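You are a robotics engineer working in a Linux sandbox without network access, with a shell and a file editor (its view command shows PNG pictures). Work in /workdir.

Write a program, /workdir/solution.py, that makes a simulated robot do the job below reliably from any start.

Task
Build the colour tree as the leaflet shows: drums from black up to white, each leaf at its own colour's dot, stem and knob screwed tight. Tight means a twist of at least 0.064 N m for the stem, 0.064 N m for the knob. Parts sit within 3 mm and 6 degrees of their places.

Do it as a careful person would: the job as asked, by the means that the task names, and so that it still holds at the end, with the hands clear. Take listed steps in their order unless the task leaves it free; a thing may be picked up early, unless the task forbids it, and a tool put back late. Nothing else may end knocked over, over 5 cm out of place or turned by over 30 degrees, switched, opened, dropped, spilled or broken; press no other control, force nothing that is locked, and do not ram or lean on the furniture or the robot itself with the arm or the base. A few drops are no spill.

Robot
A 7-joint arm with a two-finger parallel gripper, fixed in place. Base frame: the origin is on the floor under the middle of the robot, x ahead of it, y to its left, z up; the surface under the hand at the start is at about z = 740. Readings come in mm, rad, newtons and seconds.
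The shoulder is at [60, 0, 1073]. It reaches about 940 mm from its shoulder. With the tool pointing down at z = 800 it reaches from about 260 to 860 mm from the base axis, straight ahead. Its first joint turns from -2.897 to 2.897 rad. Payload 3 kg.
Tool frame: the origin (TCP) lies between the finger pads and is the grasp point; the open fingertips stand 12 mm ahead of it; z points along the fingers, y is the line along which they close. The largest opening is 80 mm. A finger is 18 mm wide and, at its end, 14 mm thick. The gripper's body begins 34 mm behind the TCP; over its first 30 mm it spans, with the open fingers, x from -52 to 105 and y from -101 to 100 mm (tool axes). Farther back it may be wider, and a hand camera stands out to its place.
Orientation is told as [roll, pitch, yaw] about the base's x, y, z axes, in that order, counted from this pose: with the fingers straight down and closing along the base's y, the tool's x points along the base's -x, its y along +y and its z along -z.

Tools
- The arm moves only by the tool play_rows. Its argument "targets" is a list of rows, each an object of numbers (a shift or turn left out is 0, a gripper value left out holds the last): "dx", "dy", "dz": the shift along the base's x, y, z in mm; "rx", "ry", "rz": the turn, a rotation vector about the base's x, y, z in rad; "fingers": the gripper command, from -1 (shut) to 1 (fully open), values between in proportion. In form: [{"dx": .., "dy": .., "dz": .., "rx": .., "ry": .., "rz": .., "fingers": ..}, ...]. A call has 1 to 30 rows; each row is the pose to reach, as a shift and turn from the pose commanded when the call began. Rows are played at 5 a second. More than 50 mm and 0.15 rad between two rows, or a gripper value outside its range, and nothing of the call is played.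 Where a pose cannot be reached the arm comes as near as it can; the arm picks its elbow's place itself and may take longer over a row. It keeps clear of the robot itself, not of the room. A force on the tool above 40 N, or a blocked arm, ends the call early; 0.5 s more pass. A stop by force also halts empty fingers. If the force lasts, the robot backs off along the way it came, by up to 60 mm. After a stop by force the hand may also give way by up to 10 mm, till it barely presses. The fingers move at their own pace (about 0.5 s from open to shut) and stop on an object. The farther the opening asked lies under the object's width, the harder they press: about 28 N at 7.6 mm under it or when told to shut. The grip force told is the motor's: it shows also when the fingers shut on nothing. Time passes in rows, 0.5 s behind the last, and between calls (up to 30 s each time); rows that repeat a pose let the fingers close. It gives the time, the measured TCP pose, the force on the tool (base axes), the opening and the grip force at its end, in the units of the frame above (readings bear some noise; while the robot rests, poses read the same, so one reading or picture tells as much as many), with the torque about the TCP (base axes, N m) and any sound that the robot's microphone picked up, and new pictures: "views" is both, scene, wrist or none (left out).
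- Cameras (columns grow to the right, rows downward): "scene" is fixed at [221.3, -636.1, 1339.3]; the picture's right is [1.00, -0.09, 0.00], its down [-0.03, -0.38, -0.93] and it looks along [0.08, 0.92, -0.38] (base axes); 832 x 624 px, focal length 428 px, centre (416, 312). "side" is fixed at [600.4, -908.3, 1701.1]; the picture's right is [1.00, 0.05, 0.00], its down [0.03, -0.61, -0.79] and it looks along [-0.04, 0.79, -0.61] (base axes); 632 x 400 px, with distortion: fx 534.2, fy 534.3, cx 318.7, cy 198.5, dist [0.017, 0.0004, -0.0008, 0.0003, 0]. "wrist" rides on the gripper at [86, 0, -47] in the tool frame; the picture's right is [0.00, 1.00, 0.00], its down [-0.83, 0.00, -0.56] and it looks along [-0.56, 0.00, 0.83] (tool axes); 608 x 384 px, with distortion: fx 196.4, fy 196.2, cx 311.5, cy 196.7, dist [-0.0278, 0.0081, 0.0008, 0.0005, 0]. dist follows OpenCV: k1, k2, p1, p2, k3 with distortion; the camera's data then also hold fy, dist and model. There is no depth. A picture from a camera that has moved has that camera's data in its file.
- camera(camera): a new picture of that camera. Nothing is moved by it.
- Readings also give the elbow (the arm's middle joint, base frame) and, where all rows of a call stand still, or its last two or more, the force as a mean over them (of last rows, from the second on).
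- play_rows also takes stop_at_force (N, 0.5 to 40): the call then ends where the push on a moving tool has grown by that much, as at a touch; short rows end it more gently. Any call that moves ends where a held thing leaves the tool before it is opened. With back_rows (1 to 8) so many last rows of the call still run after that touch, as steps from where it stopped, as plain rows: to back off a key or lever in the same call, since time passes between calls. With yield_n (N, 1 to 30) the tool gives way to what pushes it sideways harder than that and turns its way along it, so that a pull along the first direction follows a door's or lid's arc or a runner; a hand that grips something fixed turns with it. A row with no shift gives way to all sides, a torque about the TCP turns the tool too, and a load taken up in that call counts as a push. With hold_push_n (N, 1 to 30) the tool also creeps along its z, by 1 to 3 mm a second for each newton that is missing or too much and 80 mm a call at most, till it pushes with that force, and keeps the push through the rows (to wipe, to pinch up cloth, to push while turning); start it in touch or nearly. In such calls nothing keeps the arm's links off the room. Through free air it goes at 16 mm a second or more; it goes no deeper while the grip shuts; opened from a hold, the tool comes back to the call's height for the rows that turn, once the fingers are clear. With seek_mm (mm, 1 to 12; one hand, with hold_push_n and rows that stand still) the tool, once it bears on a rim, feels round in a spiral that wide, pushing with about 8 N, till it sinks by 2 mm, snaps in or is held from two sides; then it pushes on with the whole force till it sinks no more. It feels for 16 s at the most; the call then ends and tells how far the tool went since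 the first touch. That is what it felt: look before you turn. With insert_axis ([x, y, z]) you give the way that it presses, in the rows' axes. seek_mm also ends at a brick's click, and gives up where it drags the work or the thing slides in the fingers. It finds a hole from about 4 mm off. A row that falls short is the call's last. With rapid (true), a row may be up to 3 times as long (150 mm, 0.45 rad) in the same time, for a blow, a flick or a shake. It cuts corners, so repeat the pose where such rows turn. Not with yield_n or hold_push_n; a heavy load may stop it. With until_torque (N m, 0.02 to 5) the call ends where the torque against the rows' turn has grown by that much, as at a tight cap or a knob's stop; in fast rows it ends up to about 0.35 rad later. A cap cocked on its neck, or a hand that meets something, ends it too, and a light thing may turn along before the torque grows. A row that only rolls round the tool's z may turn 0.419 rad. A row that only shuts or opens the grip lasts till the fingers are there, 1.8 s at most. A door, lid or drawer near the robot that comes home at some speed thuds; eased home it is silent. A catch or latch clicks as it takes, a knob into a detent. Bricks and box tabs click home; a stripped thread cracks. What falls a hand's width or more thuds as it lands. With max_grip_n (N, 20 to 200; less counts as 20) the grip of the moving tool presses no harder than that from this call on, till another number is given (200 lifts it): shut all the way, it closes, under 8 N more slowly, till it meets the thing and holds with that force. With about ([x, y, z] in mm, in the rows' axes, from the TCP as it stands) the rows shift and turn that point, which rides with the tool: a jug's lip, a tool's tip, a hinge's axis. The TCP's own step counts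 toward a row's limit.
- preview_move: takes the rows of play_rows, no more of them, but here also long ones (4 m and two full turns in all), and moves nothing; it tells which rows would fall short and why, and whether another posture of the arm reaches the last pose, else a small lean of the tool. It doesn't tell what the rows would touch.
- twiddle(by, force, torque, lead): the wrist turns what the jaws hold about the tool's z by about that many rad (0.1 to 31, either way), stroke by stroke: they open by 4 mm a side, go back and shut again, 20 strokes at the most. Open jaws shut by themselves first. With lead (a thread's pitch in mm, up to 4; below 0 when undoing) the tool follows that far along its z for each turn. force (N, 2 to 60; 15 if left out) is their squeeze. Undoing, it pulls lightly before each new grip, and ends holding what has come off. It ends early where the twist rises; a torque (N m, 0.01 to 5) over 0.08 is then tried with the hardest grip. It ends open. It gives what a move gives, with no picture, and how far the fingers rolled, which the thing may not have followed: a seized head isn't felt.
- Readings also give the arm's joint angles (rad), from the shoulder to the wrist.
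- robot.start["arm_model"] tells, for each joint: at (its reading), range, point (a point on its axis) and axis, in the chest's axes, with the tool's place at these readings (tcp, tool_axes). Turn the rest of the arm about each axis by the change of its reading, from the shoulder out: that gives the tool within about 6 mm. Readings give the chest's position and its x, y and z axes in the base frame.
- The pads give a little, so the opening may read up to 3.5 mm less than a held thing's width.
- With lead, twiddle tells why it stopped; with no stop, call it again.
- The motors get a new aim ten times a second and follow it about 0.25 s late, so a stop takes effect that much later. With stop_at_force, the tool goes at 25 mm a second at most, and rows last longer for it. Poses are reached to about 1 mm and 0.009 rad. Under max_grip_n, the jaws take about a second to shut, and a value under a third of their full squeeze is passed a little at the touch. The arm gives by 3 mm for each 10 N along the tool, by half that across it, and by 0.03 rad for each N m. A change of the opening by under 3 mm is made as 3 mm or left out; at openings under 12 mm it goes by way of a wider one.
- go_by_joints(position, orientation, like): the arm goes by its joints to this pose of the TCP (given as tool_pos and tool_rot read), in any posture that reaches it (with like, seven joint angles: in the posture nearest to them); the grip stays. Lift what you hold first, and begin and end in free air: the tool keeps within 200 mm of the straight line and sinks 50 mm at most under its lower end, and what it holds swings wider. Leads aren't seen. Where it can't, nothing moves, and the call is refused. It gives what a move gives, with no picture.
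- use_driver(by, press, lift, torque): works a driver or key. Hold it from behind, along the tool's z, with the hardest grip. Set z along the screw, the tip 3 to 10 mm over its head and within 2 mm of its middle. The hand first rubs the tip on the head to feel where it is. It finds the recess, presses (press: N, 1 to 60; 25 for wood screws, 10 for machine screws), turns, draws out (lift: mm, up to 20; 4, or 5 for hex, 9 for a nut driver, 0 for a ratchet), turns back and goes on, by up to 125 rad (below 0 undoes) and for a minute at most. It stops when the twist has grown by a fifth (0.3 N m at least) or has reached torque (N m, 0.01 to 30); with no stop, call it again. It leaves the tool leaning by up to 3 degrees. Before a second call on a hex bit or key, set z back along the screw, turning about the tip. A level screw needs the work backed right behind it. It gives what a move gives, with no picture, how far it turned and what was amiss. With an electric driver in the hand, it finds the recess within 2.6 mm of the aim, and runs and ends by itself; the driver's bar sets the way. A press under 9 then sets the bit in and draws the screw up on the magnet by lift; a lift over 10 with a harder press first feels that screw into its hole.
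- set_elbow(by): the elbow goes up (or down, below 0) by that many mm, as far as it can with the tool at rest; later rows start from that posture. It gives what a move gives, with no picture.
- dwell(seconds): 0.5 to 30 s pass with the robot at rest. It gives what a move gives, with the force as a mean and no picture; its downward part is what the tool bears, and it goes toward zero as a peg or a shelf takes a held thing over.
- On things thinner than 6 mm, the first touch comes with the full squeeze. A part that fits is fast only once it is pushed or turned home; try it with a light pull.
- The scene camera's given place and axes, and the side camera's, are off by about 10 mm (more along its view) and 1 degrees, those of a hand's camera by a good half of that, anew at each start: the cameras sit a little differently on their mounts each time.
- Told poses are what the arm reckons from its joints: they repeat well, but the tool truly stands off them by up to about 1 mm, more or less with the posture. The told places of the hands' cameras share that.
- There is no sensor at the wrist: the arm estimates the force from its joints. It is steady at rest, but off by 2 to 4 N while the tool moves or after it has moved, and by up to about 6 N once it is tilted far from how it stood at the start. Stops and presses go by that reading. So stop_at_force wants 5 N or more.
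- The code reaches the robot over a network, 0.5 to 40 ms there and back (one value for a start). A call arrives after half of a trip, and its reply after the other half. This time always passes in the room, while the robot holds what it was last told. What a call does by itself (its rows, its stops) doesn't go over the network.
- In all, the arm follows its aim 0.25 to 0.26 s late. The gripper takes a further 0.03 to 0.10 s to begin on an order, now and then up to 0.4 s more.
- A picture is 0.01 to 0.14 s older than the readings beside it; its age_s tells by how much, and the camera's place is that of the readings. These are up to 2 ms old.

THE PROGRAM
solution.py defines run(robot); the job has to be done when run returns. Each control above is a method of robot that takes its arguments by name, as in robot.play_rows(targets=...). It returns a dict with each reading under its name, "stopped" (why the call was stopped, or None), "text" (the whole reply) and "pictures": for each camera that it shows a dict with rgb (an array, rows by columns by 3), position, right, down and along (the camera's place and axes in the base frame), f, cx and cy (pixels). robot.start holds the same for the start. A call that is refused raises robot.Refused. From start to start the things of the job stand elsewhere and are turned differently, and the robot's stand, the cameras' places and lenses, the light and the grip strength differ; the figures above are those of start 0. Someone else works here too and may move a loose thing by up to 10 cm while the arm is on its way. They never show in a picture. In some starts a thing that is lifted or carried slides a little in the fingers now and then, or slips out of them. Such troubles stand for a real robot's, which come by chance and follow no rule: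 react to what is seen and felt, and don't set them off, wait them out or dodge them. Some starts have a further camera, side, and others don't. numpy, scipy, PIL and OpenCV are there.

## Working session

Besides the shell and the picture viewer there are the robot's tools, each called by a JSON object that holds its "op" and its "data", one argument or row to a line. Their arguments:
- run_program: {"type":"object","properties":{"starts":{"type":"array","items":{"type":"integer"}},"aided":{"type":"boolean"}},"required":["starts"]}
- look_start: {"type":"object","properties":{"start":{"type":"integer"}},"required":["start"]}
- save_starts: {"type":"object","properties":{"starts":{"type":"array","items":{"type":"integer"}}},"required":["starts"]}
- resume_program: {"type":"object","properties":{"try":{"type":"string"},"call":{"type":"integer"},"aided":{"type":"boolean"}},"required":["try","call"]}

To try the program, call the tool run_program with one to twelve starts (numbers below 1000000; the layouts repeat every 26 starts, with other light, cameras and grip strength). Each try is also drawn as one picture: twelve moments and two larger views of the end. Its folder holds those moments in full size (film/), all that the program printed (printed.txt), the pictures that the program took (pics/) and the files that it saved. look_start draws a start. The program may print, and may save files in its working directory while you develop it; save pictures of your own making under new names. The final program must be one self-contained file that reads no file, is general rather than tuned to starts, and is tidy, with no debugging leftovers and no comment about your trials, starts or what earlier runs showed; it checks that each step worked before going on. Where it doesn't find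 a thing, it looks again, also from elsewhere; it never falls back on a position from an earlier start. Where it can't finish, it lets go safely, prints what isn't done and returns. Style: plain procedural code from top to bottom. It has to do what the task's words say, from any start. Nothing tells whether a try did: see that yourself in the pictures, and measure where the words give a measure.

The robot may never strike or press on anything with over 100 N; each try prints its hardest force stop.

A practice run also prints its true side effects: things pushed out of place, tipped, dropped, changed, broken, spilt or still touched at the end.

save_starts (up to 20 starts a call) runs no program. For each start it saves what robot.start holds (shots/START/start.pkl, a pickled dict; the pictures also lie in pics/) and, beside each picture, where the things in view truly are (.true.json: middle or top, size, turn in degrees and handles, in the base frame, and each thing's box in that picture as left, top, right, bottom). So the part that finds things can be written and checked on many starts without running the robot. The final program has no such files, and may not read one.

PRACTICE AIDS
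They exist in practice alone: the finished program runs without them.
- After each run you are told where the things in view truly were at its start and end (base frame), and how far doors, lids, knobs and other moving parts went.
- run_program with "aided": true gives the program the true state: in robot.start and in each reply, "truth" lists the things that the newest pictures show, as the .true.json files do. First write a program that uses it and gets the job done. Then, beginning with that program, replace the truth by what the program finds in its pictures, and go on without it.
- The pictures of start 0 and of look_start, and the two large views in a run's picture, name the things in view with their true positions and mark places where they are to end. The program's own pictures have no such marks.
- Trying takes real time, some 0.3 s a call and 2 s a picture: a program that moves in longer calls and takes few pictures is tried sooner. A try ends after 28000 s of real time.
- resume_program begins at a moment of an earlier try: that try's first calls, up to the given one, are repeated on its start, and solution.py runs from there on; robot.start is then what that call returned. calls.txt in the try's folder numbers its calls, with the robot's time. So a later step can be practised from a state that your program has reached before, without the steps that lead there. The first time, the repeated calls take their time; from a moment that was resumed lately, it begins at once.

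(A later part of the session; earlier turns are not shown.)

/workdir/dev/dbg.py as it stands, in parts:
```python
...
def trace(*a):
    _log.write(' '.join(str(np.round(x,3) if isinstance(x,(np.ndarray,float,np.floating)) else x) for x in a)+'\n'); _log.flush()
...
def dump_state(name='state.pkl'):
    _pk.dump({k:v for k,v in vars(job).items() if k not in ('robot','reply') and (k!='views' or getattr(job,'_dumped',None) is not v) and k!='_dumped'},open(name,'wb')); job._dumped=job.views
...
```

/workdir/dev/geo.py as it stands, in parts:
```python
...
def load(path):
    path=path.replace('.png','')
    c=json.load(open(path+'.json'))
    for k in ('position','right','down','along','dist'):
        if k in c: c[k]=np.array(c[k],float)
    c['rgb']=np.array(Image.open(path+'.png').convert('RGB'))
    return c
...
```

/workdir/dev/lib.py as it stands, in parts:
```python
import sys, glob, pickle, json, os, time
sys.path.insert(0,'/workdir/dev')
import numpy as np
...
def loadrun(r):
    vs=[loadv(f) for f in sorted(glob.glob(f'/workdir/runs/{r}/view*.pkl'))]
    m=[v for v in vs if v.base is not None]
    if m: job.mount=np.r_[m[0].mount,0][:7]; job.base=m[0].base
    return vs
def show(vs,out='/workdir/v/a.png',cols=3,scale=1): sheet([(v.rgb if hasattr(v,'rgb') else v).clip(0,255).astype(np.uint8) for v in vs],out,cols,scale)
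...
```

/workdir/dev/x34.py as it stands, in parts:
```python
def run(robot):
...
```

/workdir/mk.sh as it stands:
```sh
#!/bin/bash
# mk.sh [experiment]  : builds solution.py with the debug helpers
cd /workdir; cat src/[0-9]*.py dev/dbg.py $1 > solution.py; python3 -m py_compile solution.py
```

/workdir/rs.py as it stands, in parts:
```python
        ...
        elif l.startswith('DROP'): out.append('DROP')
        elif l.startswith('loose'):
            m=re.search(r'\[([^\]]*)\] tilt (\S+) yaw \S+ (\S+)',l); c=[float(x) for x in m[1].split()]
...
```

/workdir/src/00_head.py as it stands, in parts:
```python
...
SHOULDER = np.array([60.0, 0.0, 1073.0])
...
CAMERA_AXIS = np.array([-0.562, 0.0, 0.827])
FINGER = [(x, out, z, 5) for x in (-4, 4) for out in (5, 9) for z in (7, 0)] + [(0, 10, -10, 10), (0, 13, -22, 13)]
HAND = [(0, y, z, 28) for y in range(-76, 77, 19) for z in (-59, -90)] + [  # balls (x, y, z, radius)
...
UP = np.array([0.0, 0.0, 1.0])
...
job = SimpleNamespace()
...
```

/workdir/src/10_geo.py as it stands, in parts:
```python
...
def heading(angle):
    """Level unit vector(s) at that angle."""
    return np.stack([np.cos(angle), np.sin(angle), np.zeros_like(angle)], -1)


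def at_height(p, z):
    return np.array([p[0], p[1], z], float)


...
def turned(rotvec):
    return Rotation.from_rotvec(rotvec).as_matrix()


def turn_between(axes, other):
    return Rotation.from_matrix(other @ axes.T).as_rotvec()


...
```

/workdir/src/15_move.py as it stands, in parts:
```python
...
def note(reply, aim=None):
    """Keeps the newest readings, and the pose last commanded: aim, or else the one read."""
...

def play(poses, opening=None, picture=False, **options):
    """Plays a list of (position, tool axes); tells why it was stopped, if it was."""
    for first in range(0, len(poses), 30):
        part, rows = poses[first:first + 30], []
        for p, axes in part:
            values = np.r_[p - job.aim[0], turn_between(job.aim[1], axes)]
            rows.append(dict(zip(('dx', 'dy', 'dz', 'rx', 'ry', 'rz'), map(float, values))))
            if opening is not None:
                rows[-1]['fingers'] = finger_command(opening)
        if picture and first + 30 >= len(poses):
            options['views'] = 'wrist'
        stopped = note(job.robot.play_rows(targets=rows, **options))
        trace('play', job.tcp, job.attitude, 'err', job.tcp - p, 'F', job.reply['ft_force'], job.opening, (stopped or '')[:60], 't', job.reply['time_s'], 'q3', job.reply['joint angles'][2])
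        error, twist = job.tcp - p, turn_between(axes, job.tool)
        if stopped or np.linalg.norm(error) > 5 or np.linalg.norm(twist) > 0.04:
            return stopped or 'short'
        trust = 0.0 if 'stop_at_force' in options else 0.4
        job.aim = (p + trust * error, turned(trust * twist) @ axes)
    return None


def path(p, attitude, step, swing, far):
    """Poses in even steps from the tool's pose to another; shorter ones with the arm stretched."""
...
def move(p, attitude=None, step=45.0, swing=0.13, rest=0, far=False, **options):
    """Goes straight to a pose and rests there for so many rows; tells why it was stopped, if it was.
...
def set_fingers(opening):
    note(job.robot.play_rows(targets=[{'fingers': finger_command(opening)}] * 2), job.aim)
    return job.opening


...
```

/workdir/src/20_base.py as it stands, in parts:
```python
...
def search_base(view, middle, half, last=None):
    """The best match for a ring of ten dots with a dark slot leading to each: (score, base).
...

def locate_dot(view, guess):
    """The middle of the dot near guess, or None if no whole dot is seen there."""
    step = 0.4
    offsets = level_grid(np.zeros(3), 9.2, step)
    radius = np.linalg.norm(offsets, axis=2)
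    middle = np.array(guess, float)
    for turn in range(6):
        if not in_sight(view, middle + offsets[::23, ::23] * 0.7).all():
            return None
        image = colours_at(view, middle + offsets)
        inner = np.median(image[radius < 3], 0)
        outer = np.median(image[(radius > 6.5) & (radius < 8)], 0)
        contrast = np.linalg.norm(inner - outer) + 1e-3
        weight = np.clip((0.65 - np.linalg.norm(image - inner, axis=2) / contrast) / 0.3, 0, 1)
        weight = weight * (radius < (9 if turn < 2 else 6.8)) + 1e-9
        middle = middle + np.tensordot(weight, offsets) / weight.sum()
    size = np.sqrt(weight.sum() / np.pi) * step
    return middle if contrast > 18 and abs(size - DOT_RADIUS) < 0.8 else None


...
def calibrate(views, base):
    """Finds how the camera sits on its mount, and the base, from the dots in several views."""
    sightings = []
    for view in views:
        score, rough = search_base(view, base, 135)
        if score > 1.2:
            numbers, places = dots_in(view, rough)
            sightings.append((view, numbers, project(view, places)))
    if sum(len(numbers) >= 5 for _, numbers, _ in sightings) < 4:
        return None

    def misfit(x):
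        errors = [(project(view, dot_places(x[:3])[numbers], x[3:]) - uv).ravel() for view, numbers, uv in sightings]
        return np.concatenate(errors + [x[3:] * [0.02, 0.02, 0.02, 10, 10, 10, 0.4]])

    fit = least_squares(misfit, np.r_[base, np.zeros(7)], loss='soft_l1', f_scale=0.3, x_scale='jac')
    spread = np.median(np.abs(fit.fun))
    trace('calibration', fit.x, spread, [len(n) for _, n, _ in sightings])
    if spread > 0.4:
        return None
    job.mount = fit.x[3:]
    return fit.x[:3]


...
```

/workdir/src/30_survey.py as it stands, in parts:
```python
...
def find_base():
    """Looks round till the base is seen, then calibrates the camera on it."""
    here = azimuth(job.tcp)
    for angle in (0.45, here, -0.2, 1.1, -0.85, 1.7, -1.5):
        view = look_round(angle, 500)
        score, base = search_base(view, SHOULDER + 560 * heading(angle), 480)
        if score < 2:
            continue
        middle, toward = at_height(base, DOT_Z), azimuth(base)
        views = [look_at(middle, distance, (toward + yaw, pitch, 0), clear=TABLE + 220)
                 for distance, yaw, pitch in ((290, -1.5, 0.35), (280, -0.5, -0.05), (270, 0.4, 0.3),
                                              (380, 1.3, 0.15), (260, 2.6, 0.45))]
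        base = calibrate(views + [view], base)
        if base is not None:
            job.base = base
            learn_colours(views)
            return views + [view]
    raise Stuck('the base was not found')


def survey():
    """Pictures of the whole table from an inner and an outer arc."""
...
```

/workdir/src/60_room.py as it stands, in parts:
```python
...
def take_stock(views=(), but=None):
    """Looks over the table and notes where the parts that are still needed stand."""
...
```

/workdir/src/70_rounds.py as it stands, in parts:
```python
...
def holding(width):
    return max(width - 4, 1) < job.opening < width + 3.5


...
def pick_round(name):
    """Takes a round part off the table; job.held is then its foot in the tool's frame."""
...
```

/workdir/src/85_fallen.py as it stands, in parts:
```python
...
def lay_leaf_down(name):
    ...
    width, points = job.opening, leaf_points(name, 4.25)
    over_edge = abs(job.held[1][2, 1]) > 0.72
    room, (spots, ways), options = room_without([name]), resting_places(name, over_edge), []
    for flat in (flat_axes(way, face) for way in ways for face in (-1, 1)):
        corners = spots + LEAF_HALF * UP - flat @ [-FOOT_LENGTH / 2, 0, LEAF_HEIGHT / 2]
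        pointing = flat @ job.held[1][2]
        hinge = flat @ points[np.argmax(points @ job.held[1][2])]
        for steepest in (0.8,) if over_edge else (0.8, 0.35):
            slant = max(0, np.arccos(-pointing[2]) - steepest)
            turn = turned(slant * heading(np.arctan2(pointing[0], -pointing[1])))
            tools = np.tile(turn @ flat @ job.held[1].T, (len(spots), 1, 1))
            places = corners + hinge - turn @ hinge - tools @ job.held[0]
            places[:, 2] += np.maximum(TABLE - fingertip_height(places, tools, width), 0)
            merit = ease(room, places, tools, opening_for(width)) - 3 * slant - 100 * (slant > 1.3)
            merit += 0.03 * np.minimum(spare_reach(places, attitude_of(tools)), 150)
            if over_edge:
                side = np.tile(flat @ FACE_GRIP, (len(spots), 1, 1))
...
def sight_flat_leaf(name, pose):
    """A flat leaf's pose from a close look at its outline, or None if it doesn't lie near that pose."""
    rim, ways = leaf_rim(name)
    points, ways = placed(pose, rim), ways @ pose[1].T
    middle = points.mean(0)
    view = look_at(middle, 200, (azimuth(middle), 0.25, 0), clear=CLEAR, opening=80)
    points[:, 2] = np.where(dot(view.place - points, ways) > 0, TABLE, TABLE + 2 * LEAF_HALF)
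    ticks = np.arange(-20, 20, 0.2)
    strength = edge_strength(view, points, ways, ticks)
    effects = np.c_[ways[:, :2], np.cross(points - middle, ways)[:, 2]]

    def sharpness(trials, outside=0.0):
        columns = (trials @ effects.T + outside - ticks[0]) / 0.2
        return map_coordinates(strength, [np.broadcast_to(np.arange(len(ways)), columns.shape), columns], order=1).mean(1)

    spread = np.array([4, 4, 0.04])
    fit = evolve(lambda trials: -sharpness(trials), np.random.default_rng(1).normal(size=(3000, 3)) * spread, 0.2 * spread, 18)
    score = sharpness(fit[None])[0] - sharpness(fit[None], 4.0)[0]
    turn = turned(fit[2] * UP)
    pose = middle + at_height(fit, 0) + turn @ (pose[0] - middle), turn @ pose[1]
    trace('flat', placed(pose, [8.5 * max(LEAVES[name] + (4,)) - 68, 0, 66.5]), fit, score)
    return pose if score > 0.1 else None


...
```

View /workdir/v/a.png

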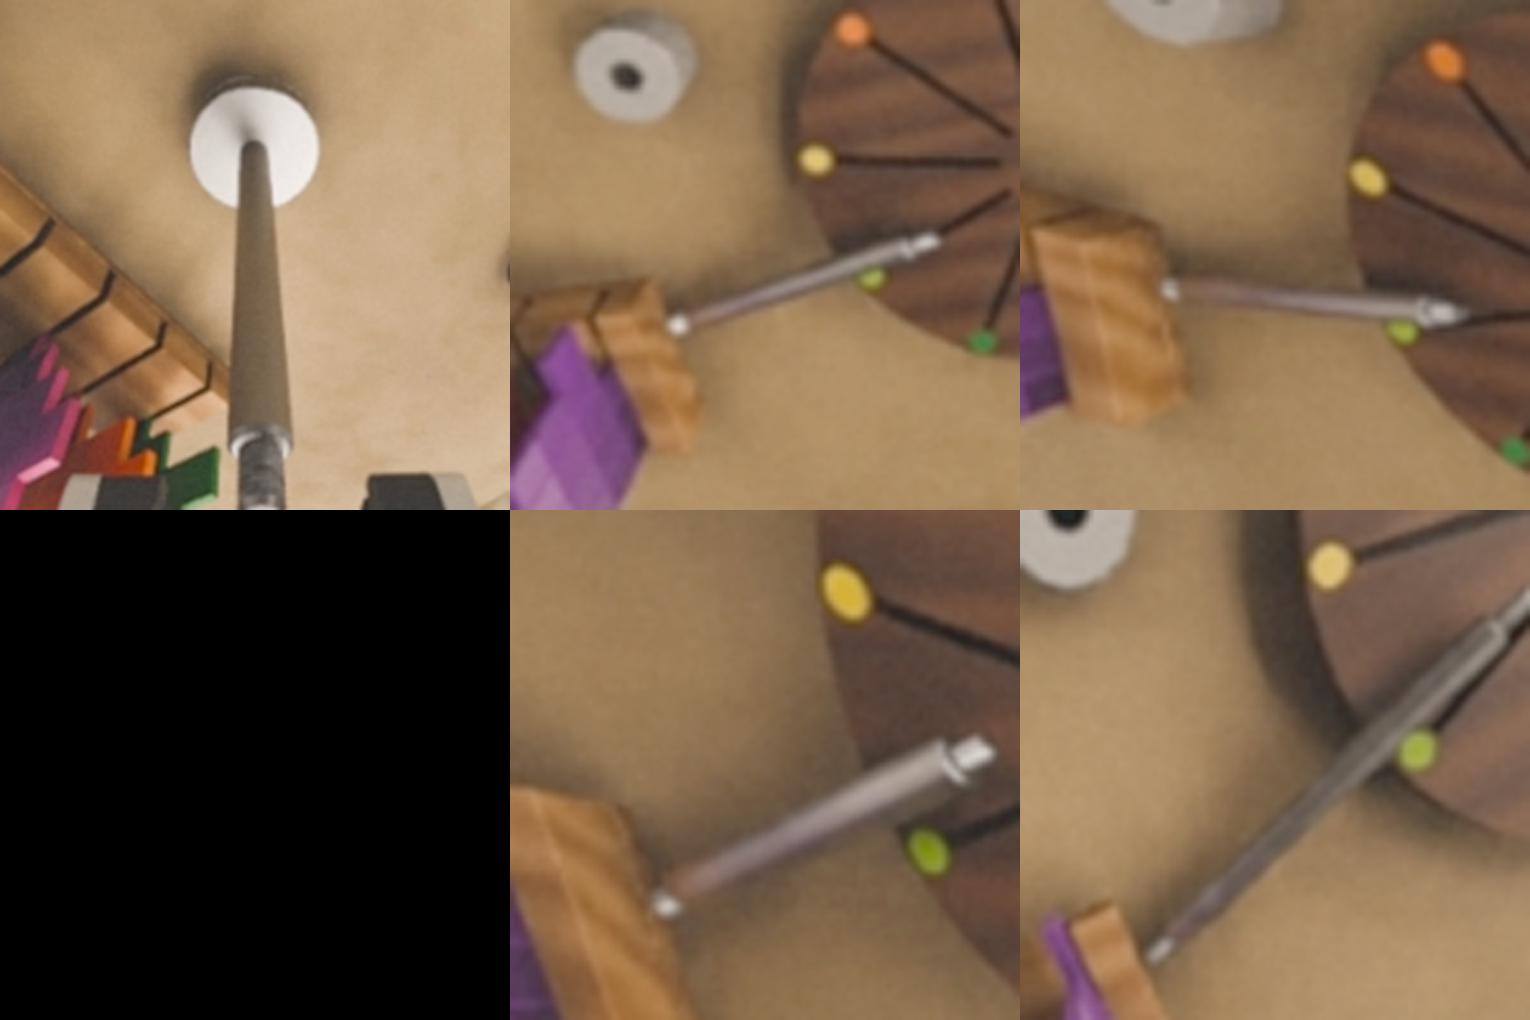

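```bash
cd /workdir && python3 - <<'E'
import sys
sys.path.insert(0,'/workdir/dev'); from ed import *
sub('src/20_base.py','''def locate_dot(view, guess):''','''def search_base_uncalibrated(view, middle, half, depths):
    """The same for a camera that may sit any of those depths further forward; job.mount keeps the best."""
    found = []
    for depth in depths:
        job.mount = depth * np.eye(7)[2]
        found.append((*search_base(view, middle, half), job.mount))
    score, base, job.mount = max(found, key=lambda option: option[0])
    return score, base


def locate_dot(view, guess):''')
sub('src/20_base.py','score, rough = search_base(view, base, 135)','score, rough = search_base_uncalibrated(view, base, 135, range(-24, 25, 8))')
sub('src/30_survey.py','score, base = search_base(view, SHOULDER + 560 * heading(angle), 480)','score, base = search_base_uncalibrated(view, SHOULDER + 560 * heading(angle), 480, (-16, 0, 16))')
sub('src/85_fallen.py','slant = max(0, np.arccos(-pointing[2]) - steepest)','slant = max(0, np.arctan2(np.hypot(*pointing[:2]), -pointing[2]) - steepest)')
E
python3 - <<'E'
exec(open('/workdir/dev/lib.py').read())
vs=loadrun('043_start107'); t=time.time()
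s,b=search_base_uncalibrated(vs[0],SHOULDER+560*heading(0.45),480,(-16,0,16)); print(s,b,job.mount,time.time()-t)
print(calibrate(vs[4:9]+vs[:1],b),time.time()-t)
E
./rs.py 043; tail -22 runs/043_start108/log.txt | cut -c1-220
```

```text
4.057105 [520.25  313.581   0.175] [ 0.  0. 16.  0.  0.  0.  0.] 3.984069585800171
calibration [523.112 312.538   0.159   1.104  -0.988  26.149  -0.004  -0.004  -0.     -0.031] 0.068 [10, 10, 10, 10, 10, 10]
[523.112 312.538   0.159] 13.295968532562256
043_start102 []
   light blue: DROP |z830 t22 e1/-0 q0.4 g15 8/4 |z825 t33 e1/-1 q0.4 g13 50/51 lay12 F0.6/0.39 g17 67/68 lay-12 F0.7/0.50 SIDE seat13
   green: DROP |z757 t77 e1/-1 q0.7 g18 50/51 lay10 F0.7/0.37 SIDE seat14
   lime: DROP |z770 t90 e1/-0 q0.7 g15 16/17 lay10 F0.5/0.46 SIDE seat14
   yellow: DROP seat14
   red: DROP |z769 t93 e1/-3 q0.5 g15 67/68 lay3 F0.5/0.42 SIDE seat13
043_start103 ['purple FAILED the purple leaf was not found']
   teal: short DROP |z829 t18 e3/0 q0.3 g15 7/4 lay10 F58.3/0.12 g17 50/68 |z746 t90 e1/-1 q0.8 F4.4/0.23 g16 67/68 lay-4 F1.4/0.42 SIDE seat14
   dark blue: DROP |z757 t103 e2/0 q0.8 g10 67/68 lay10 F0.4/0.41 SIDE seat14
   purple: DROP |z2 t90 e795/-0 q0.0 |z2 t90 e826/-4 q0.0 |z2 t90 e860/4 q0.0 |z2 t90 e799/-9 q0.0 |z2 t90 e825/-4 q0.0 |z2 t90 e861/-3 q0.0
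043_start104 ['File "solution.py", line 1210, in fit_stem', "pick_round('stem')", '~~~~~~~~~~^^^^^^^^', 'File "solution.py", line 1097, in pick_round', "raise Stuck(f'the {name} could not be picked up')", '<run_path>.Stuck: the stem could not be picked up']
   stem: LOST
043_start105 []
   teal: DROP |z829 t18 e2/-0 q0.3 g15 67/68 lay10 F0.6/0.32 g17 67/68 lay11 F0.7/0.46 SIDE seat14
   dark blue: DROP seat14
   purple: DROP |z830 t23 e2/-0 q0.4 g16 67/68 lay12 F0.4/0.36 g17 67/68 lay-13 F0.8/0.39 SIDE seat14
   pink: DROP |z821 t35 e1/-1 q0.5 g18 67/68 lay-8 F1.4/0.46 SIDE seat14
   orange: DROP |z758 t103 e2/0 q0.5 g19 67/68 lay10 F1.2/0.44 SIDE seat14
043_start106 ['File "solution.py", line 1074, in pick_round', 'recover_round(name)', '~~~~~~~~~~~~~^^^^^^', 'File "solution.py", line 1376, in recover_round', "raise Stuck(f'the {name} was not found')", '<run_path>.Stuck: the dark grey drum was not found']
true yellow [811.0, 187.0, 786.0] [-57.3 -33.2 355.7] tilt 93 yaw 63.0 [740.0, 833.0]
play [ 763.7  285.5 1074.9] [-1.426 -0.003  0.002] err [-0.481 -0.692 -0.1  ] F [0.3, 0.0, 0.2] 80.1  t 1556.1 q3 -0.271
play [ 763.9  286.5 1074.9] [-1.426 -0.003  0.002] err [-0.281  0.308 -0.1  ] F [0.5, -0.3, 0.2] 80.1  t 1558.0 q3 -0.271
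view 150
true yellow [811.0, 187.0, 786.0] [-78.9  31.7 355.8] tilt 93 yaw 63.0 [740.0, 833.0]
fit [1.653 1.016] [1.32 0.98]
loose yellow [811.774 187.379 790.542] tilt 94.043 yaw 60.841 0.334
grip 14.174 (array([ 14.17157288,   0.        , 111.82842712]), array([-2.04305138,  0.7148335 , -0.00365726]), (4.0, np.float64(0.8111111111111111)))
play [ 829.4  221.2 1075.3] [-2.04   0.712 -0.002] err [ 0.222 -0.162  0.3  ] F [-1.6, 0.5, 1.3] 80.1  t 1569.6 q3 -0.115
play [828.8 221.4 954.6] [-2.04   0.721 -0.003] err [-0.378  0.038 -0.4  ] F [-0.6, -1.2, 1.3] 16.0  t 1571.2 q3 -0.042
play [829.4 221.3 862.7] [-2.04   0.721 -0.003] err [ 0.222 -0.062 -0.546] F [-1.6, 0.6, 2.1] 16.0  t 1572.8 q3 0.014
play [829.5 221.4 838.7] [-2.044  0.708 -0.009] err [0.322 0.038 0.454] F [-2.1, 1.0, 1.5] 16.0  t 1574.3 q3 -0.01
play [832.7 227.9 830.2] [-2.044  0.708 -0.009] err [0.278 0.098 0.261] F [-1.8, 0.5, 1.6] 16.0  t 1575.7 q3 -0.01
play [833.7 231.4 825.6] [-2.044  0.708 -0.009] err [-0.491  0.086  0.192] F [-1.1, -0.5, 0.8] 16.0  t 1577.8 q3 -0.009
reached [ 0.099  1.257 -1.318] [-1.1, -0.5, 0.8]
gripped 3.2 4.0
way out [0. 0. 0.]
play [834.6 231.2 827.6] [-2.047  0.709 -0.01 ] err [ 0.2 -0.2 -0.2] F [-2.4, 0.3, 1.1] 3.2  t 1579.6 q3 -0.01
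play [834.7 231.  855.7] [-2.044  0.709 -0.009] err [ 0.3 -0.4 -0.1] F [-1.3, 1.1, 0.7] 3.2  t 1580.9 q3 -0.023
play [834.5 231.5 975.3] [-2.044  0.709 -0.011] err [-0.2  0.5 -0.4] F [-2.1, 0.0, 1.0] 3.2  t 1582.7 q3 -0.08
lay 9.957 False [524.134  31.25  789.194] [-0.782 -0.002 -0.8  ]
play [ 834.1  231.4 1075.7] [-2.043  0.71  -0.009] err [-0.4 -0.1  0.7] F [-0.9, 0.5, 0.5] 3.2  t 1586.7 q3 -0.12Traceback (most recent call last):
  File "/workdir/./rs.py", line 15, in <module>
    m=re.search(r'\[([^\]]*)\] tilt (\S+) yaw \S+ (\S+)',l); c=[float(x) for x in m[1].split()]
                                                                                  ~^^^
TypeError: 'NoneType' object is not subscriptable
```

```bash
cd /workdir && python3 - <<'E'
import sys
sys.path.insert(0,'/workdir/dev'); from ed import *
sub('src/15_move.py','''def play(poses, opening=None, picture=False, **options):
    """Plays a list of (position, tool axes); tells why it was stopped, if it was."""
''','''def in_steps(poses):
    """The poses, with more put in wherever a step is too long for one row."""
    steps = [job.aim]
    for p, axes in poses:
        last, last_axes = steps[-1]
        shift, turn = p - last, turn_between(last_axes, axes)
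        count = 1 + int(max(np.linalg.norm(shift) / 47, np.linalg.norm(turn) / 0.133))
        steps += [(last + t * shift, turned(t * turn) @ last_axes) for t in np.arange(1, count + 1) / count]
    return steps[1:]


def play(poses, opening=None, picture=False, **options):
    """Plays a list of (position, tool axes); tells why it was stopped, if it was."""
    poses = in_steps(poses)
''')
sub('src/70_rounds.py','return max(width - 4, 1) < job.opening < width + 3.5','return max(width - 4, 1) < job.opening < min(width + 3.5, 1.4 * width)')
sub('src/00_head.py','+ [(0, 10, -10, 10), (0, 13, -22, 13)]','+ [(0, -4, 5, 4), (0, 10, -10, 10), (0, 13, -22, 13)]')
sub('rs.py',"elif l.startswith('loose'):","elif l.startswith('loose') and ' yaw ' in l:")
E
./rs.py 043_start10[89] 2>&1 | cut -c1-250; python3 - <<'E'
import subprocess
print(subprocess.run("./rs.py 043 | tail -16 | cut -c1-250",shell=True,capture_output=True,text=True,cwd='/workdir').stdout)
E
grep -n -B12 -A6 "passed its limit" runs/043_start109/log.txt | cut -c1-200
```

```text
043_start106 ['File "solution.py", line 1074, in pick_round', 'recover_round(name)', '~~~~~~~~~~~~~^^^^^^', 'File "solution.py", line 1376, in recover_round', "raise Stuck(f'the {name} was not found')", '<run_path>.Stuck: the dark grey drum was not f
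   dark grey drum: LOST
043_start107 ['File "solution.py", line 2140, in run', 'take_stock(find_base())', '~~~~~~~~~^^', 'File "solution.py", line 537, in find_base', "raise Stuck('the base was not found')", '<run_path>.Stuck: the base was not found']
   -: short
   light blue: DROP |z829 t18 e1/-1 q0.3 g15 4/4 lay10 F41.6/0.11 g17 0/68 |z742 t90 e1/-0 q0.9 F0.3/0.37 g17 67/68 lay-13 F1.0/0.45 SIDE seat14
   green: DROP |z831 t19 e1/-1 q0.4 g16 7/4 lay10 F13.5/0.10 g16 BLOCKED4 |z742 t90 e1/-0 q0.8 F0.6/0.25 g16 50/51 lay-14 F0.4/0.36 SIDE seat14
   lime: DROP |z822 t34 e1/0 q0.5 g18 50/51 lay-8 F0.8/0.39 SIDE seat14
   yellow: DROP |z786 t93 e5/1 q0.3 g14 3/4 lay10
043_start109 ['solution.py:1858: RuntimeWarning: invalid value encountered in arccos', 'slant = max(0, np.arccos(-pointing[2]) - steepest)']
   teal: DROP |z829 t18 e1/-1 q0.4 g15 7/4 lay10 F49.0/0.16 g17 68/68 lay-21 F35.1/0.15 g17 68/68 lay10 F24.9/0.30 g17 67/68 lay10 F12.8/0.30 g17 68/68 lay10 F4.1/0.24 g17 67/68 lay10 F4.0/0.31 SIDE seat14
   dark blue: DROP |z813 t0 e2/0 q0.4 seat14
   purple: DROP |z742 t90 e1/-1 q0.7 F1.2/0.34 g15 60/51 |z742 t90 e1/-1 q0.7 F0.8/0.33 g14 67/68 lay11 F1.1/0.40 SIDE seat14
   yellow: lay10 |z742 t90 e2/0 q0.6 F0.9/0.45 g16 50/51 lay10 F0.6/0.54 SIDE seat14
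   pink: DROP |z760 t106 e1/-0 q0.7 g-3 33/34 lay-19 F0.8/0.46 SIDE seat14
   orange: DROP seat14
```

```bash
cd /workdir && grep "^play" runs/043_start109/log.txt | sed 's/.*\] [0-9.]* //' | sed 's/ t [0-9].*//; s/row [0-9]*/row/' | sort | uniq -c | sort -rn | head; grep -n -i "40\b\|limit\|force" runs/043_start109/calls.txt | grep -v stop_at_force | head -5; head -3 runs/043_start109/calls.txt | cut -c1-300
```

```text
    961 
     23 stopped in row: the force on the tool changed by as much a
     17 stopped in row: the force on the tool changed by as much 
40:40 102.1 s play_rows
68:68 240.6 s play_rows
140:140 352.2 s play_rows
240:240 510.1 s play_rows
340:340 767.6 s play_rows
1 0.8 s play_rows
2 2.1 s play_rows
3 3.2 s play_rows
```

```bash
cd /workdir && python3 - <<'E'
import re,numpy as np
L=open('runs/043_start109/log.txt').read().split('\n'); now=''
for i,l in enumerate(L):
    if l.startswith('====='): now=l
    if l.startswith('play'):
        F=np.array(re.search(r'F \[([^\]]*)\]',l)[1].split(','),float)
        if np.linalg.norm(F)>9: print(i,now,l[:200])
    if l.startswith('twiddle'): print(l[:600])
E
grep -v "play_rows" runs/043_start109/calls.txt | awk '{print $4}' | sort | uniq -c; ls runs/043_start109 | grep -v "view\|state"
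```

```text
twiddle | time_s: 179.2; tool_pos: [557.6, 346.8, 881.7]; ft_force: [1.5, 0.9, -0.8]; mean force: [1.12, 0.74, -1.01]; wrist_torque: [-0.07, 0.23, -0.13]; opening: 19.6; grip_force: 0.1; fingers rolled: 18.5; strokes: 7
twiddle | time_s: 220.7; tool_pos: [557.3, 346.6, 879.2]; ft_force: [-0.9, -2.3, 0.4]; mean force: [-0.9, -2.26, 0.37]; wrist_torque: [0.16, -0.1, -0.14]; opening: 19.6; grip_force: 0.1; fingers rolled: 6.632; strokes: 5; stopped: the twist at the wrist rose to the torque asked for
     55 go_by_joints
      2 twiddle
calls.txt
film
film.png
log.txt
pics
printed.txt
solution.py
```

```bash
cd /workdir && python3 - <<'E'
import sys
sys.path.insert(0,'/workdir/dev'); from ed import *
sub('src/85_fallen.py','return pose if score > 0.1 else None','return pose if score > 0.2 else None')
E
cat > dev/x40.py <<'E'
def drop_stem(rng):
    pick_round('stem')
    a=job.tcp.copy(); t=rng.uniform(-0.5,1); b=at_height(job.base,a[2])
    p=a+max(t,0)*(b-a)+min(t,0)*230*UP+rng.normal(size=3)*[2,2,0]
    move(p,job.attitude+rng.normal(size=3)*0.02); trace('DROP',p,t)
    set_fingers(20); move(at_height(job.tcp,1075))
def run(robot):
    job.robot, job.mount, job.part = robot, np.zeros(7), None
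    job.parts, job.lights, job.slots, job.home, job.done = {}, {}, {}, {}, []
    note(robot.start)
    take_stock(find_base()); dump_state('state_stem.pkl')
    drop_stem(np.random.default_rng(int(abs(job.tcp[0])*10)))
    survey()
E
./mk.sh dev/x40.py
```

```text
(no output)
```

{"op": "run_program", "data": {
  "starts": [107,110,111,112,113,114,115,116],
  "aided": true
}}

```text
start 107: the program ran to its end; ended at 162 s after 67 calls; force stops 0; side effects: none; picture: runs/044_start107/film.png
truly, at the start (base frame, mm): red colour leaf middle [738.0, 218.0, 813.0], turned -168.0 degrees; orange colour leaf middle [325.0, 528.0, 813.0], turned -145.0 degrees; yellow colour leaf middle [754.0, 143.0, 813.0], turned -168.0 degrees; lime colour leaf middle [390.0, 434.0, 813.0], turned -145.0 degrees; green colour leaf middle [303.0, 559.0, 813.0], turned -145.0 degrees; teal colour leaf middle [754.0, 182.0, 813.0], turned -168.0 degrees; light blue colour leaf middle [368.0, 465.0, 813.0], turned -145.0 degrees; dark blue colour leaf middle [761.0, 106.0, 813.0], turned -168.0 degrees; purple colour leaf middle [731.0, 255.0, 813.0], turned -168.0 degrees; pink colour leaf middle [347.0, 496.0, 813.0], turned -145.0 degrees; black drum middle [680.0, 56.0, 752.0], turned 91.0 degrees; dark grey drum middle [360.0, 264.0, 752.0], turned -29.0 degrees; mid grey drum middle [132.0, 454.0, 752.0], turned 118.0 degrees; pale grey drum middle [549.0, 35.0, 752.0], turned -178.0 degrees; white drum middle [296.0, 375.0, 752.0], turned -100.0 degrees; crown disc middle [782.0, -124.0, 747.0], turned 23.0 degrees
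truly, at the end (base frame, mm): red colour leaf middle [738.0, 218.0, 813.0], turned -168.0 degrees; orange colour leaf middle [325.0, 528.0, 813.0], turned -145.0 degrees; yellow colour leaf middle [754.0, 143.0, 813.0], turned -168.0 degrees; lime colour leaf middle [390.0, 434.0, 813.0], turned -145.0 degrees; green colour leaf middle [303.0, 559.0, 813.0], turned -145.0 degrees; teal colour leaf middle [754.0, 182.0, 813.0], turned -168.0 degrees; light blue colour leaf middle [368.0, 465.0, 813.0], turned -145.0 degrees; dark blue colour leaf middle [761.0, 106.0, 813.0], turned -168.0 degrees; purple colour leaf middle [731.0, 255.0, 813.0], turned -168.0 degrees; pink colour leaf middle [347.0, 496.0, 813.0], turned -145.0 degrees; black drum middle [680.0, 56.0, 752.0], turned 91.0 degrees; dark grey drum middle [360.0, 264.0, 752.0], turned -29.0 degrees; mid grey drum middle [131.0, 453.0, 752.0], turned 118.0 degrees; pale grey drum middle [549.0, 35.0, 752.0], turned -178.0 degrees; white drum middle [296.0, 375.0, 752.0], turned -100.0 degrees; crown disc middle [782.0, -124.0, 747.0], turned 23.0 degrees

start 110: the program ran to its end; ended at 165 s after 70 calls; force stops 0; side effects: none; picture: runs/044_start110/film.png
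truly, at the start (base frame, mm): red colour leaf middle [750.0, 237.0, 813.0], turned -123.0 degrees; orange colour leaf middle [406.0, 584.0, 813.0], turned -141.0 degrees; yellow colour leaf middle [814.0, 196.0, 813.0], turned -123.0 degrees; lime colour leaf middle [477.0, 495.0, 813.0], turned -141.0 degrees; green colour leaf middle [382.0, 613.0, 813.0], turned -141.0 degrees; teal colour leaf middle [787.0, 223.0, 813.0], turned -123.0 degrees; light blue colour leaf middle [454.0, 524.0, 813.0], turned -141.0 degrees; dark blue colour leaf middle [846.0, 175.0, 813.0], turned -123.0 degrees; purple colour leaf middle [718.0, 258.0, 813.0], turned -123.0 degrees; pink colour leaf middle [430.0, 554.0, 813.0], turned -141.0 degrees; black drum middle [624.0, 142.0, 752.0], turned 66.0 degrees; dark grey drum middle [255.0, 422.0, 752.0], turned 113.0 degrees; mid grey drum middle [163.0, 502.0, 752.0], turned -40.0 degrees; pale grey drum middle [471.0, 196.0, 752.0], turned -37.0 degrees; white drum middle [283.0, 493.0, 752.0], turned 105.0 degrees; crown disc middle [727.0, 95.0, 747.0], turned 176.0 degrees
truly, at the end (base frame, mm): red colour leaf middle [750.0, 237.0, 813.0], turned -123.0 degrees; orange colour leaf middle [406.0, 584.0, 813.0], turned -141.0 degrees; yellow colour leaf middle [814.0, 196.0, 813.0], turned -123.0 degrees; lime colour leaf middle [477.0, 495.0, 813.0], turned -141.0 degrees; green colour leaf middle [382.0, 613.0, 813.0], turned -141.0 degrees; teal colour leaf middle [787.0, 223.0, 813.0], turned -123.0 degrees; light blue colour leaf middle [454.0, 524.0, 813.0], turned -141.0 degrees; dark blue colour leaf middle [846.0, 175.0, 813.0], turned -123.0 degrees; purple colour leaf middle [718.0, 258.0, 813.0],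 turned -123.0 degrees; pink colour leaf middle [430.0, 554.0, 813.0], turned -141.0 degrees; black drum middle [624.0, 142.0, 752.0], turned 66.0 degrees; dark grey drum middle [255.0, 422.0, 752.0], turned 113.0 degrees; mid grey drum middle [163.0, 502.0, 752.0], turned -40.0 degrees; pale grey drum middle [471.0, 196.0, 752.0], turned -37.0 degrees; white drum middle [283.0, 493.0, 752.0], turned 105.0 degrees; crown disc middle [727.0, 95.0, 747.0], turned 176.0 degrees

start 111: the program ran to its end; ended at 159 s after 68 calls; force stops 0; side effects: none; picture: runs/044_start111/film.png
truly, at the start (base frame, mm): red colour leaf middle [786.0, 225.0, 813.0], turned -138.0 degrees; orange colour leaf middle [438.0, 682.0, 813.0], turned -148.0 degrees; yellow colour leaf middle [836.0, 168.0, 813.0], turned -138.0 degrees; lime colour leaf middle [498.0, 585.0, 813.0], turned -148.0 degrees; green colour leaf middle [418.0, 714.0, 813.0], turned -148.0 degrees; teal colour leaf middle [817.0, 202.0, 813.0], turned -138.0 degrees; light blue colour leaf middle [478.0, 618.0, 813.0], turned -148.0 degrees; dark blue colour leaf middle [862.0, 140.0, 813.0], turned -138.0 degrees; purple colour leaf middle [761.0, 254.0, 813.0], turned -138.0 degrees; pink colour leaf middle [458.0, 650.0, 813.0], turned -148.0 degrees; black drum middle [644.0, 101.0, 752.0], turned 104.0 degrees; dark grey drum middle [407.0, 312.0, 752.0], turned -163.0 degrees; mid grey drum middle [214.0, 617.0, 752.0], turned -115.0 degrees; pale grey drum middle [689.0, 195.0, 752.0], turned 3.0 degrees; white drum middle [388.0, 515.0, 752.0], turned -13.0 degrees; crown disc middle [760.0, 70.0, 747.0], turned -162.0 degrees
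truly, at the end (base frame, mm): red colour leaf middle [786.0, 225.0, 813.0], turned -138.0 degrees; orange colour leaf middle [438.0, 682.0, 813.0], turned -148.0 degrees; yellow colour leaf middle [836.0, 168.0, 813.0], turned -138.0 degrees; lime colour leaf middle [498.0, 585.0, 813.0], turned -148.0 degrees; green colour leaf middle [418.0, 714.0, 813.0], turned -148.0 degrees; teal colour leaf middle [817.0, 202.0, 813.0], turned -138.0 degrees; light blue colour leaf middle [478.0, 618.0, 813.0], turned -148.0 degrees; dark blue colour leaf middle [862.0, 140.0, 813.0], turned -138.0 degrees; purple colour leaf middle [761.0, 254.0, 813.0], turned -138.0 degrees; pink colour leaf middle [458.0, 650.0, 813.0], turned -148.0 degrees; black drum middle [644.0, 101.0, 752.0], turned 104.0 degrees; dark grey drum middle [407.0, 312.0, 752.0], turned -163.0 degrees; mid grey drum middle [214.0, 617.0, 752.0], turned -115.0 degrees; pale grey drum middle [689.0, 195.0, 752.0], turned 3.0 degrees; white drum middle [388.0, 515.0, 752.0], turned -13.0 degrees; crown disc middle [760.0, 70.0, 747.0], turned -162.0 degrees

start 112: the program ran to its end; ended at 160 s after 68 calls; force stops 0; side effects: none; picture: runs/044_start112/film.png
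truly, at the start (base frame, mm): red colour leaf middle [830.0, 170.0, 813.0], turned -150.0 degrees; orange colour leaf middle [482.0, 554.0, 813.0], turned -132.0 degrees; yellow colour leaf middle [868.0, 105.0, 813.0], turned -150.0 degrees; lime colour leaf middle [567.0, 477.0, 813.0], turned -132.0 degrees; green colour leaf middle [454.0, 579.0, 813.0], turned -132.0 degrees; teal colour leaf middle [857.0, 142.0, 813.0], turned -150.0 degrees; light blue colour leaf middle [539.0, 503.0, 813.0], turned -132.0 degrees; dark blue colour leaf middle [887.0, 72.0, 813.0], turned -150.0 degrees; purple colour leaf middle [811.0, 203.0, 813.0], turned -150.0 degrees; pink colour leaf middle [511.0, 528.0, 813.0], turned -132.0 degrees; black drum middle [731.0, 68.0, 752.0], turned 55.0 degrees; dark grey drum middle [440.0, 300.0, 752.0], turned 58.0 degrees; mid grey drum middle [480.0, 371.0, 752.0], turned 108.0 degrees; pale grey drum middle [604.0, 133.0, 752.0], turned 170.0 degrees; white drum middle [380.0, 465.0, 752.0], turned -73.0 degrees; crown disc middle [801.0, -60.0, 747.0], turned -159.0 degrees
truly, at the end (base frame, mm): red colour leaf middle [830.0, 170.0, 813.0], turned -150.0 degrees; orange colour leaf middle [482.0, 554.0, 813.0], turned -132.0 degrees; yellow colour leaf middle [868.0, 105.0, 813.0], turned -150.0 degrees; lime colour leaf middle [567.0, 477.0, 813.0], turned -132.0 degrees; green colour leaf middle [454.0, 579.0, 813.0], turned -132.0 degrees; teal colour leaf middle [857.0, 142.0, 813.0], turned -150.0 degrees; light blue colour leaf middle [539.0, 503.0, 813.0], turned -132.0 degrees; dark blue colour leaf middle [887.0, 72.0, 813.0], turned -150.0 degrees; purple colour leaf middle [811.0, 203.0, 813.0], turned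 -150.0 degrees; pink colour leaf middle [511.0, 528.0, 813.0], turned -132.0 degrees; black drum middle [731.0, 68.0, 752.0], turned 55.0 degrees; dark grey drum middle [440.0, 300.0, 752.0], turned 58.0 degrees; mid grey drum middle [480.0, 371.0, 752.0], turned 108.0 degrees; pale grey drum middle [604.0, 133.0, 752.0], turned 170.0 degrees; white drum middle [380.0, 465.0, 752.0], turned -73.0 degrees; crown disc middle [801.0, -60.0, 747.0], turned -159.0 degrees

start 113: the program ran to its end; ended at 165 s after 72 calls; force stops 0; side effects: none; picture: runs/044_start113/film.png
truly, at the start (base frame, mm): red colour leaf middle [796.0, 224.0, 813.0], turned -114.0 degrees; orange colour leaf middle [474.0, 605.0, 813.0], turned -106.0 degrees; yellow colour leaf middle [866.0, 193.0, 813.0], turned -114.0 degrees; lime colour leaf middle [583.0, 573.0, 813.0], turned -106.0 degrees; green colour leaf middle [437.0, 616.0, 813.0], turned -106.0 degrees; teal colour leaf middle [834.0, 216.0, 813.0], turned -114.0 degrees; light blue colour leaf middle [547.0, 584.0, 813.0], turned -106.0 degrees; dark blue colour leaf middle [900.0, 177.0, 813.0], turned -114.0 degrees; purple colour leaf middle [762.0, 240.0, 813.0], turned -114.0 degrees; pink colour leaf middle [510.0, 594.0, 813.0], turned -106.0 degrees; black drum middle [638.0, 112.0, 752.0], turned -136.0 degrees; dark grey drum middle [463.0, 455.0, 752.0], turned -98.0 degrees; mid grey drum middle [349.0, 442.0, 752.0], turned -98.0 degrees; pale grey drum middle [535.0, 141.0, 752.0], turned -173.0 degrees; white drum middle [426.0, 331.0, 752.0], turned -80.0 degrees; crown disc middle [726.0, 13.0, 747.0], turned -20.0 degrees
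truly, at the end (base frame, mm): red colour leaf middle [796.0, 224.0, 813.0], turned -114.0 degrees; orange colour leaf middle [474.0, 605.0, 813.0], turned -106.0 degrees; yellow colour leaf middle [866.0, 193.0, 813.0], turned -114.0 degrees; lime colour leaf middle [583.0, 573.0, 813.0], turned -106.0 degrees; green colour leaf middle [437.0, 616.0, 813.0], turned -106.0 degrees; teal colour leaf middle [834.0, 216.0, 813.0], turned -114.0 degrees; light blue colour leaf middle [547.0, 584.0, 813.0], turned -106.0 degrees; dark blue colour leaf middle [900.0, 177.0, 813.0], turned -114.0 degrees; purple colour leaf middle [762.0, 240.0, 813.0], turned -114.0 degrees; pink colour leaf middle [510.0, 594.0, 813.0], turned -106.0 degrees; black drum middle [638.0, 112.0, 752.0], turned -136.0 degrees; dark grey drum middle [463.0, 455.0, 752.0], turned -98.0 degrees; mid grey drum middle [349.0, 442.0, 752.0], turned -98.0 degrees; pale grey drum middle [535.0, 141.0, 752.0], turned -173.0 degrees; white drum middle [426.0, 331.0, 752.0], turned -80.0 degrees; crown disc middle [726.0, 13.0, 747.0], turned -20.0 degrees

start 114: the program ran to its end; ended at 162 s after 68 calls; force stops 0; side effects: none; picture: runs/044_start114/film.png
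truly, at the start (base frame, mm): red colour leaf middle [670.0, 143.0, 813.0], turned -152.0 degrees; orange colour leaf middle [326.0, 532.0, 813.0], turned -149.0 degrees; yellow colour leaf middle [706.0, 76.0, 813.0], turned -152.0 degrees; lime colour leaf middle [386.0, 435.0, 813.0], turned -149.0 degrees; green colour leaf middle [307.0, 565.0, 813.0], turned -149.0 degrees; teal colour leaf middle [695.0, 113.0, 813.0], turned -152.0 degrees; light blue colour leaf middle [366.0, 468.0, 813.0], turned -149.0 degrees; dark blue colour leaf middle [724.0, 42.0, 813.0], turned -152.0 degrees; purple colour leaf middle [652.0, 176.0, 813.0], turned -152.0 degrees; pink colour leaf middle [346.0, 500.0, 813.0], turned -149.0 degrees; black drum middle [531.0, -28.0, 752.0], turned 43.0 degrees; dark grey drum middle [300.0, 234.0, 752.0], turned -101.0 degrees; mid grey drum middle [237.0, 397.0, 752.0], turned 48.0 degrees; pale grey drum middle [462.0, 16.0, 752.0], turned 70.0 degrees; white drum middle [320.0, 326.0, 752.0], turned -103.0 degrees; crown disc middle [859.0, 30.0, 747.0], turned -64.0 degrees
truly, at the end (base frame, mm): red colour leaf middle [670.0, 143.0, 813.0], turned -152.0 degrees; orange colour leaf middle [326.0, 532.0, 813.0], turned -149.0 degrees; yellow colour leaf middle [706.0, 76.0, 813.0], turned -152.0 degrees; lime colour leaf middle [386.0, 435.0, 813.0], turned -149.0 degrees; green colour leaf middle [307.0, 565.0, 813.0], turned -149.0 degrees; teal colour leaf middle [695.0, 113.0, 813.0], turned -152.0 degrees; light blue colour leaf middle [366.0, 468.0, 813.0], turned -149.0 degrees; dark blue colour leaf middle [724.0, 42.0, 813.0], turned -152.0 degrees; purple colour leaf middle [652.0, 176.0, 813.0], turned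 -152.0 degrees; pink colour leaf middle [346.0, 500.0, 813.0], turned -149.0 degrees; black drum middle [531.0, -28.0, 752.0], turned 43.0 degrees; dark grey drum middle [300.0, 234.0, 752.0], turned -101.0 degrees; mid grey drum middle [237.0, 397.0, 752.0], turned 48.0 degrees; pale grey drum middle [462.0, 16.0, 752.0], turned 70.0 degrees; white drum middle [320.0, 326.0, 752.0], turned -103.0 degrees; crown disc middle [859.0, 30.0, 747.0], turned -64.0 degrees

start 115: the program ran to its end; ended at 157 s after 67 calls; force stops 0; side effects: none; picture: runs/044_start115/film.png
truly, at the start (base frame, mm): red colour leaf middle [749.0, 168.0, 813.0], turned -147.0 degrees; orange colour leaf middle [382.0, 585.0, 813.0], turned -140.0 degrees; yellow colour leaf middle [790.0, 104.0, 813.0], turned -147.0 degrees; lime colour leaf middle [456.0, 498.0, 813.0], turned -140.0 degrees; green colour leaf middle [358.0, 613.0, 813.0], turned -140.0 degrees; teal colour leaf middle [777.0, 141.0, 813.0], turned -147.0 degrees; light blue colour leaf middle [432.0, 527.0, 813.0], turned -140.0 degrees; dark blue colour leaf middle [811.0, 72.0, 813.0], turned -147.0 degrees; purple colour leaf middle [728.0, 200.0, 813.0], turned -147.0 degrees; pink colour leaf middle [407.0, 556.0, 813.0], turned -140.0 degrees; black drum middle [588.0, -44.0, 752.0], turned 8.0 degrees; dark grey drum middle [364.0, 201.0, 752.0], turned -2.0 degrees; mid grey drum middle [143.0, 477.0, 752.0], turned -32.0 degrees; pale grey drum middle [483.0, 148.0, 752.0], turned 129.0 degrees; white drum middle [273.0, 419.0, 752.0], turned 86.0 degrees; crown disc middle [569.0, 88.0, 747.0], turned 37.0 degrees
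truly, at the end (base frame, mm): red colour leaf middle [749.0, 168.0, 813.0], turned -147.0 degrees; orange colour leaf middle [382.0, 585.0, 813.0], turned -140.0 degrees; yellow colour leaf middle [790.0, 104.0, 813.0], turned -147.0 degrees; lime colour leaf middle [456.0, 498.0, 813.0], turned -140.0 degrees; green colour leaf middle [358.0, 613.0, 813.0], turned -140.0 degrees; teal colour leaf middle [777.0, 141.0, 813.0], turned -147.0 degrees; light blue colour leaf middle [432.0, 527.0, 813.0], turned -140.0 degrees; dark blue colour leaf middle [811.0, 72.0, 813.0], turned -147.0 degrees; purple colour leaf middle [728.0, 200.0, 813.0], turned -147.0 degrees; pink colour leaf middle [408.0, 555.0, 813.0], turned -140.0 degrees; black drum middle [588.0, -44.0, 752.0], turned 8.0 degrees; dark grey drum middle [364.0, 201.0, 752.0], turned -2.0 degrees; mid grey drum middle [143.0, 477.0, 752.0], turned -32.0 degrees; pale grey drum middle [483.0, 148.0, 752.0], turned 129.0 degrees; white drum middle [273.0, 419.0, 752.0], turned 86.0 degrees; crown disc middle [569.0, 88.0, 747.0], turned 37.0 degrees

start 116: the program ran to its end; ended at 162 s after 71 calls; force stops 0; side effects: none; picture: runs/044_start116/film.png
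truly, at the start (base frame, mm): red colour leaf middle [658.0, 238.0, 813.0], turned -106.0 degrees; orange colour leaf middle [314.0, 546.0, 813.0], turned -126.0 degrees; yellow colour leaf middle [731.0, 217.0, 813.0], turned -106.0 degrees; lime colour leaf middle [406.0, 480.0, 813.0], turned -126.0 degrees; green colour leaf middle [283.0, 568.0, 813.0], turned -126.0 degrees; teal colour leaf middle [697.0, 236.0, 813.0], turned -106.0 degrees; light blue colour leaf middle [376.0, 502.0, 813.0], turned -126.0 degrees; dark blue colour leaf middle [768.0, 207.0, 813.0], turned -106.0 degrees; purple colour leaf middle [622.0, 248.0, 813.0], turned -106.0 degrees; pink colour leaf middle [345.0, 524.0, 813.0], turned -126.0 degrees; black drum middle [443.0, 123.0, 752.0], turned 119.0 degrees; dark grey drum middle [303.0, 273.0, 752.0], turned -58.0 degrees; mid grey drum middle [123.0, 542.0, 752.0], turned 126.0 degrees; pale grey drum middle [546.0, 144.0, 752.0], turned -149.0 degrees; white drum middle [215.0, 407.0, 752.0], turned 39.0 degrees; crown disc middle [660.0, 48.0, 747.0], turned -8.0 degrees
truly, at the end (base frame, mm): red colour leaf middle [658.0, 238.0, 813.0], turned -106.0 degrees; orange colour leaf middle [314.0, 546.0, 813.0], turned -126.0 degrees; yellow colour leaf middle [731.0, 217.0, 813.0], turned -106.0 degrees; lime colour leaf middle [406.0, 480.0, 813.0], turned -126.0 degrees; green colour leaf middle [283.0, 568.0, 813.0], turned -126.0 degrees; teal colour leaf middle [697.0, 236.0, 813.0], turned -106.0 degrees; light blue colour leaf middle [376.0, 502.0, 813.0], turned -126.0 degrees; dark blue colour leaf middle [768.0, 207.0, 813.0], turned -106.0 degrees; purple colour leaf middle [622.0, 248.0, 813.0],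 turned -106.0 degrees; pink colour leaf middle [345.0, 524.0, 813.0], turned -126.0 degrees; black drum middle [443.0, 123.0, 752.0], turned 119.0 degrees; dark grey drum middle [303.0, 273.0, 752.0], turned -58.0 degrees; mid grey drum middle [123.0, 542.0, 752.0], turned 126.0 degrees; pale grey drum middle [546.0, 144.0, 752.0], turned -149.0 degrees; white drum middle [215.0, 407.0, 752.0], turned 39.0 degrees; crown disc middle [660.0, 48.0, 747.0], turned -8.0 degrees
```

```bash
cd /workdir && grep -h "DROP" runs/044_*/log.txt; cat > dev/stemlib.py <<'E'
exec(open('/workdir/dev/lib.py').read())
def stemrun(r):
    vs=loadrun(r); S=pickle.load(open(f'/workdir/runs/{r}/state_stem.pkl','rb')); vars(job).update(S)
    before=job.views[-9:]
    after=vs[19:28] if r.startswith('043') else vs[-9:]
    return before,after
SR=['043_start104']+sorted(r for r in os.listdir('/workdir/runs') if r[:3]=='044')
E
python3 - <<'E'
exec(open('/workdir/dev/stemlib.py').read())
ims=[]
for r in SR:
    b,a=stemrun(r); print(r,np.array([np.linalg.norm(x.tcp-y.tcp) for x,y in zip(a,b)]))
    ims.append(255*(a[1].rgb/255)**0.75)
show(ims,cols=3,scale=0.9)
E
```

```text
DROP [ 200.439  540.604 1035.2  ] 0.092
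DROP [ 376.245  579.725 1034.9  ] 0.286
DROP [ 497.394  435.196 1035.2  ] 0.667
DROP [ 660.453  316.51  1034.9  ] 0.989
DROP [287.9   556.52  957.434] -0.339
DROP [ 468.1    292.366 1035.4  ] 0.939
DROP [ 321.531  473.514 1034.7  ] 0.286
DROP [255.544 705.123 960.555] -0.318
043_start104 [0.3   1.503 1.526 0.583 0.735 0.995 0.64  0.539 0.458]
044_start107 [1.005 0.877 1.095 0.707 0.141 1.233 1.225 0.748 0.64 ]
044_start110 [0.819 0.412 0.714 0.755 0.906 0.735 0.224 0.3   0.787]
044_start111 [0.806 0.714 0.316 0.51  0.49  0.877 0.735 0.883 0.964]
044_start112 [0.332 1.025 0.616 0.922 0.86  0.728 0.99  0.748 0.412]
044_start113 [0.671 0.877 0.616 0.806 0.424 0.648 0.447 0.51  0.6  ]
044_start114 [0.1   0.539 0.458 0.316 0.995 0.7   0.332 0.245 0.374]
044_start115 [0.3   0.566 1.049 1.36  0.412 0.374 0.64  1.476 0.2  ]
044_start116 [0.678 1.082 0.781 1.241 0.458 0.943 0.616 0.787 1.025]
```

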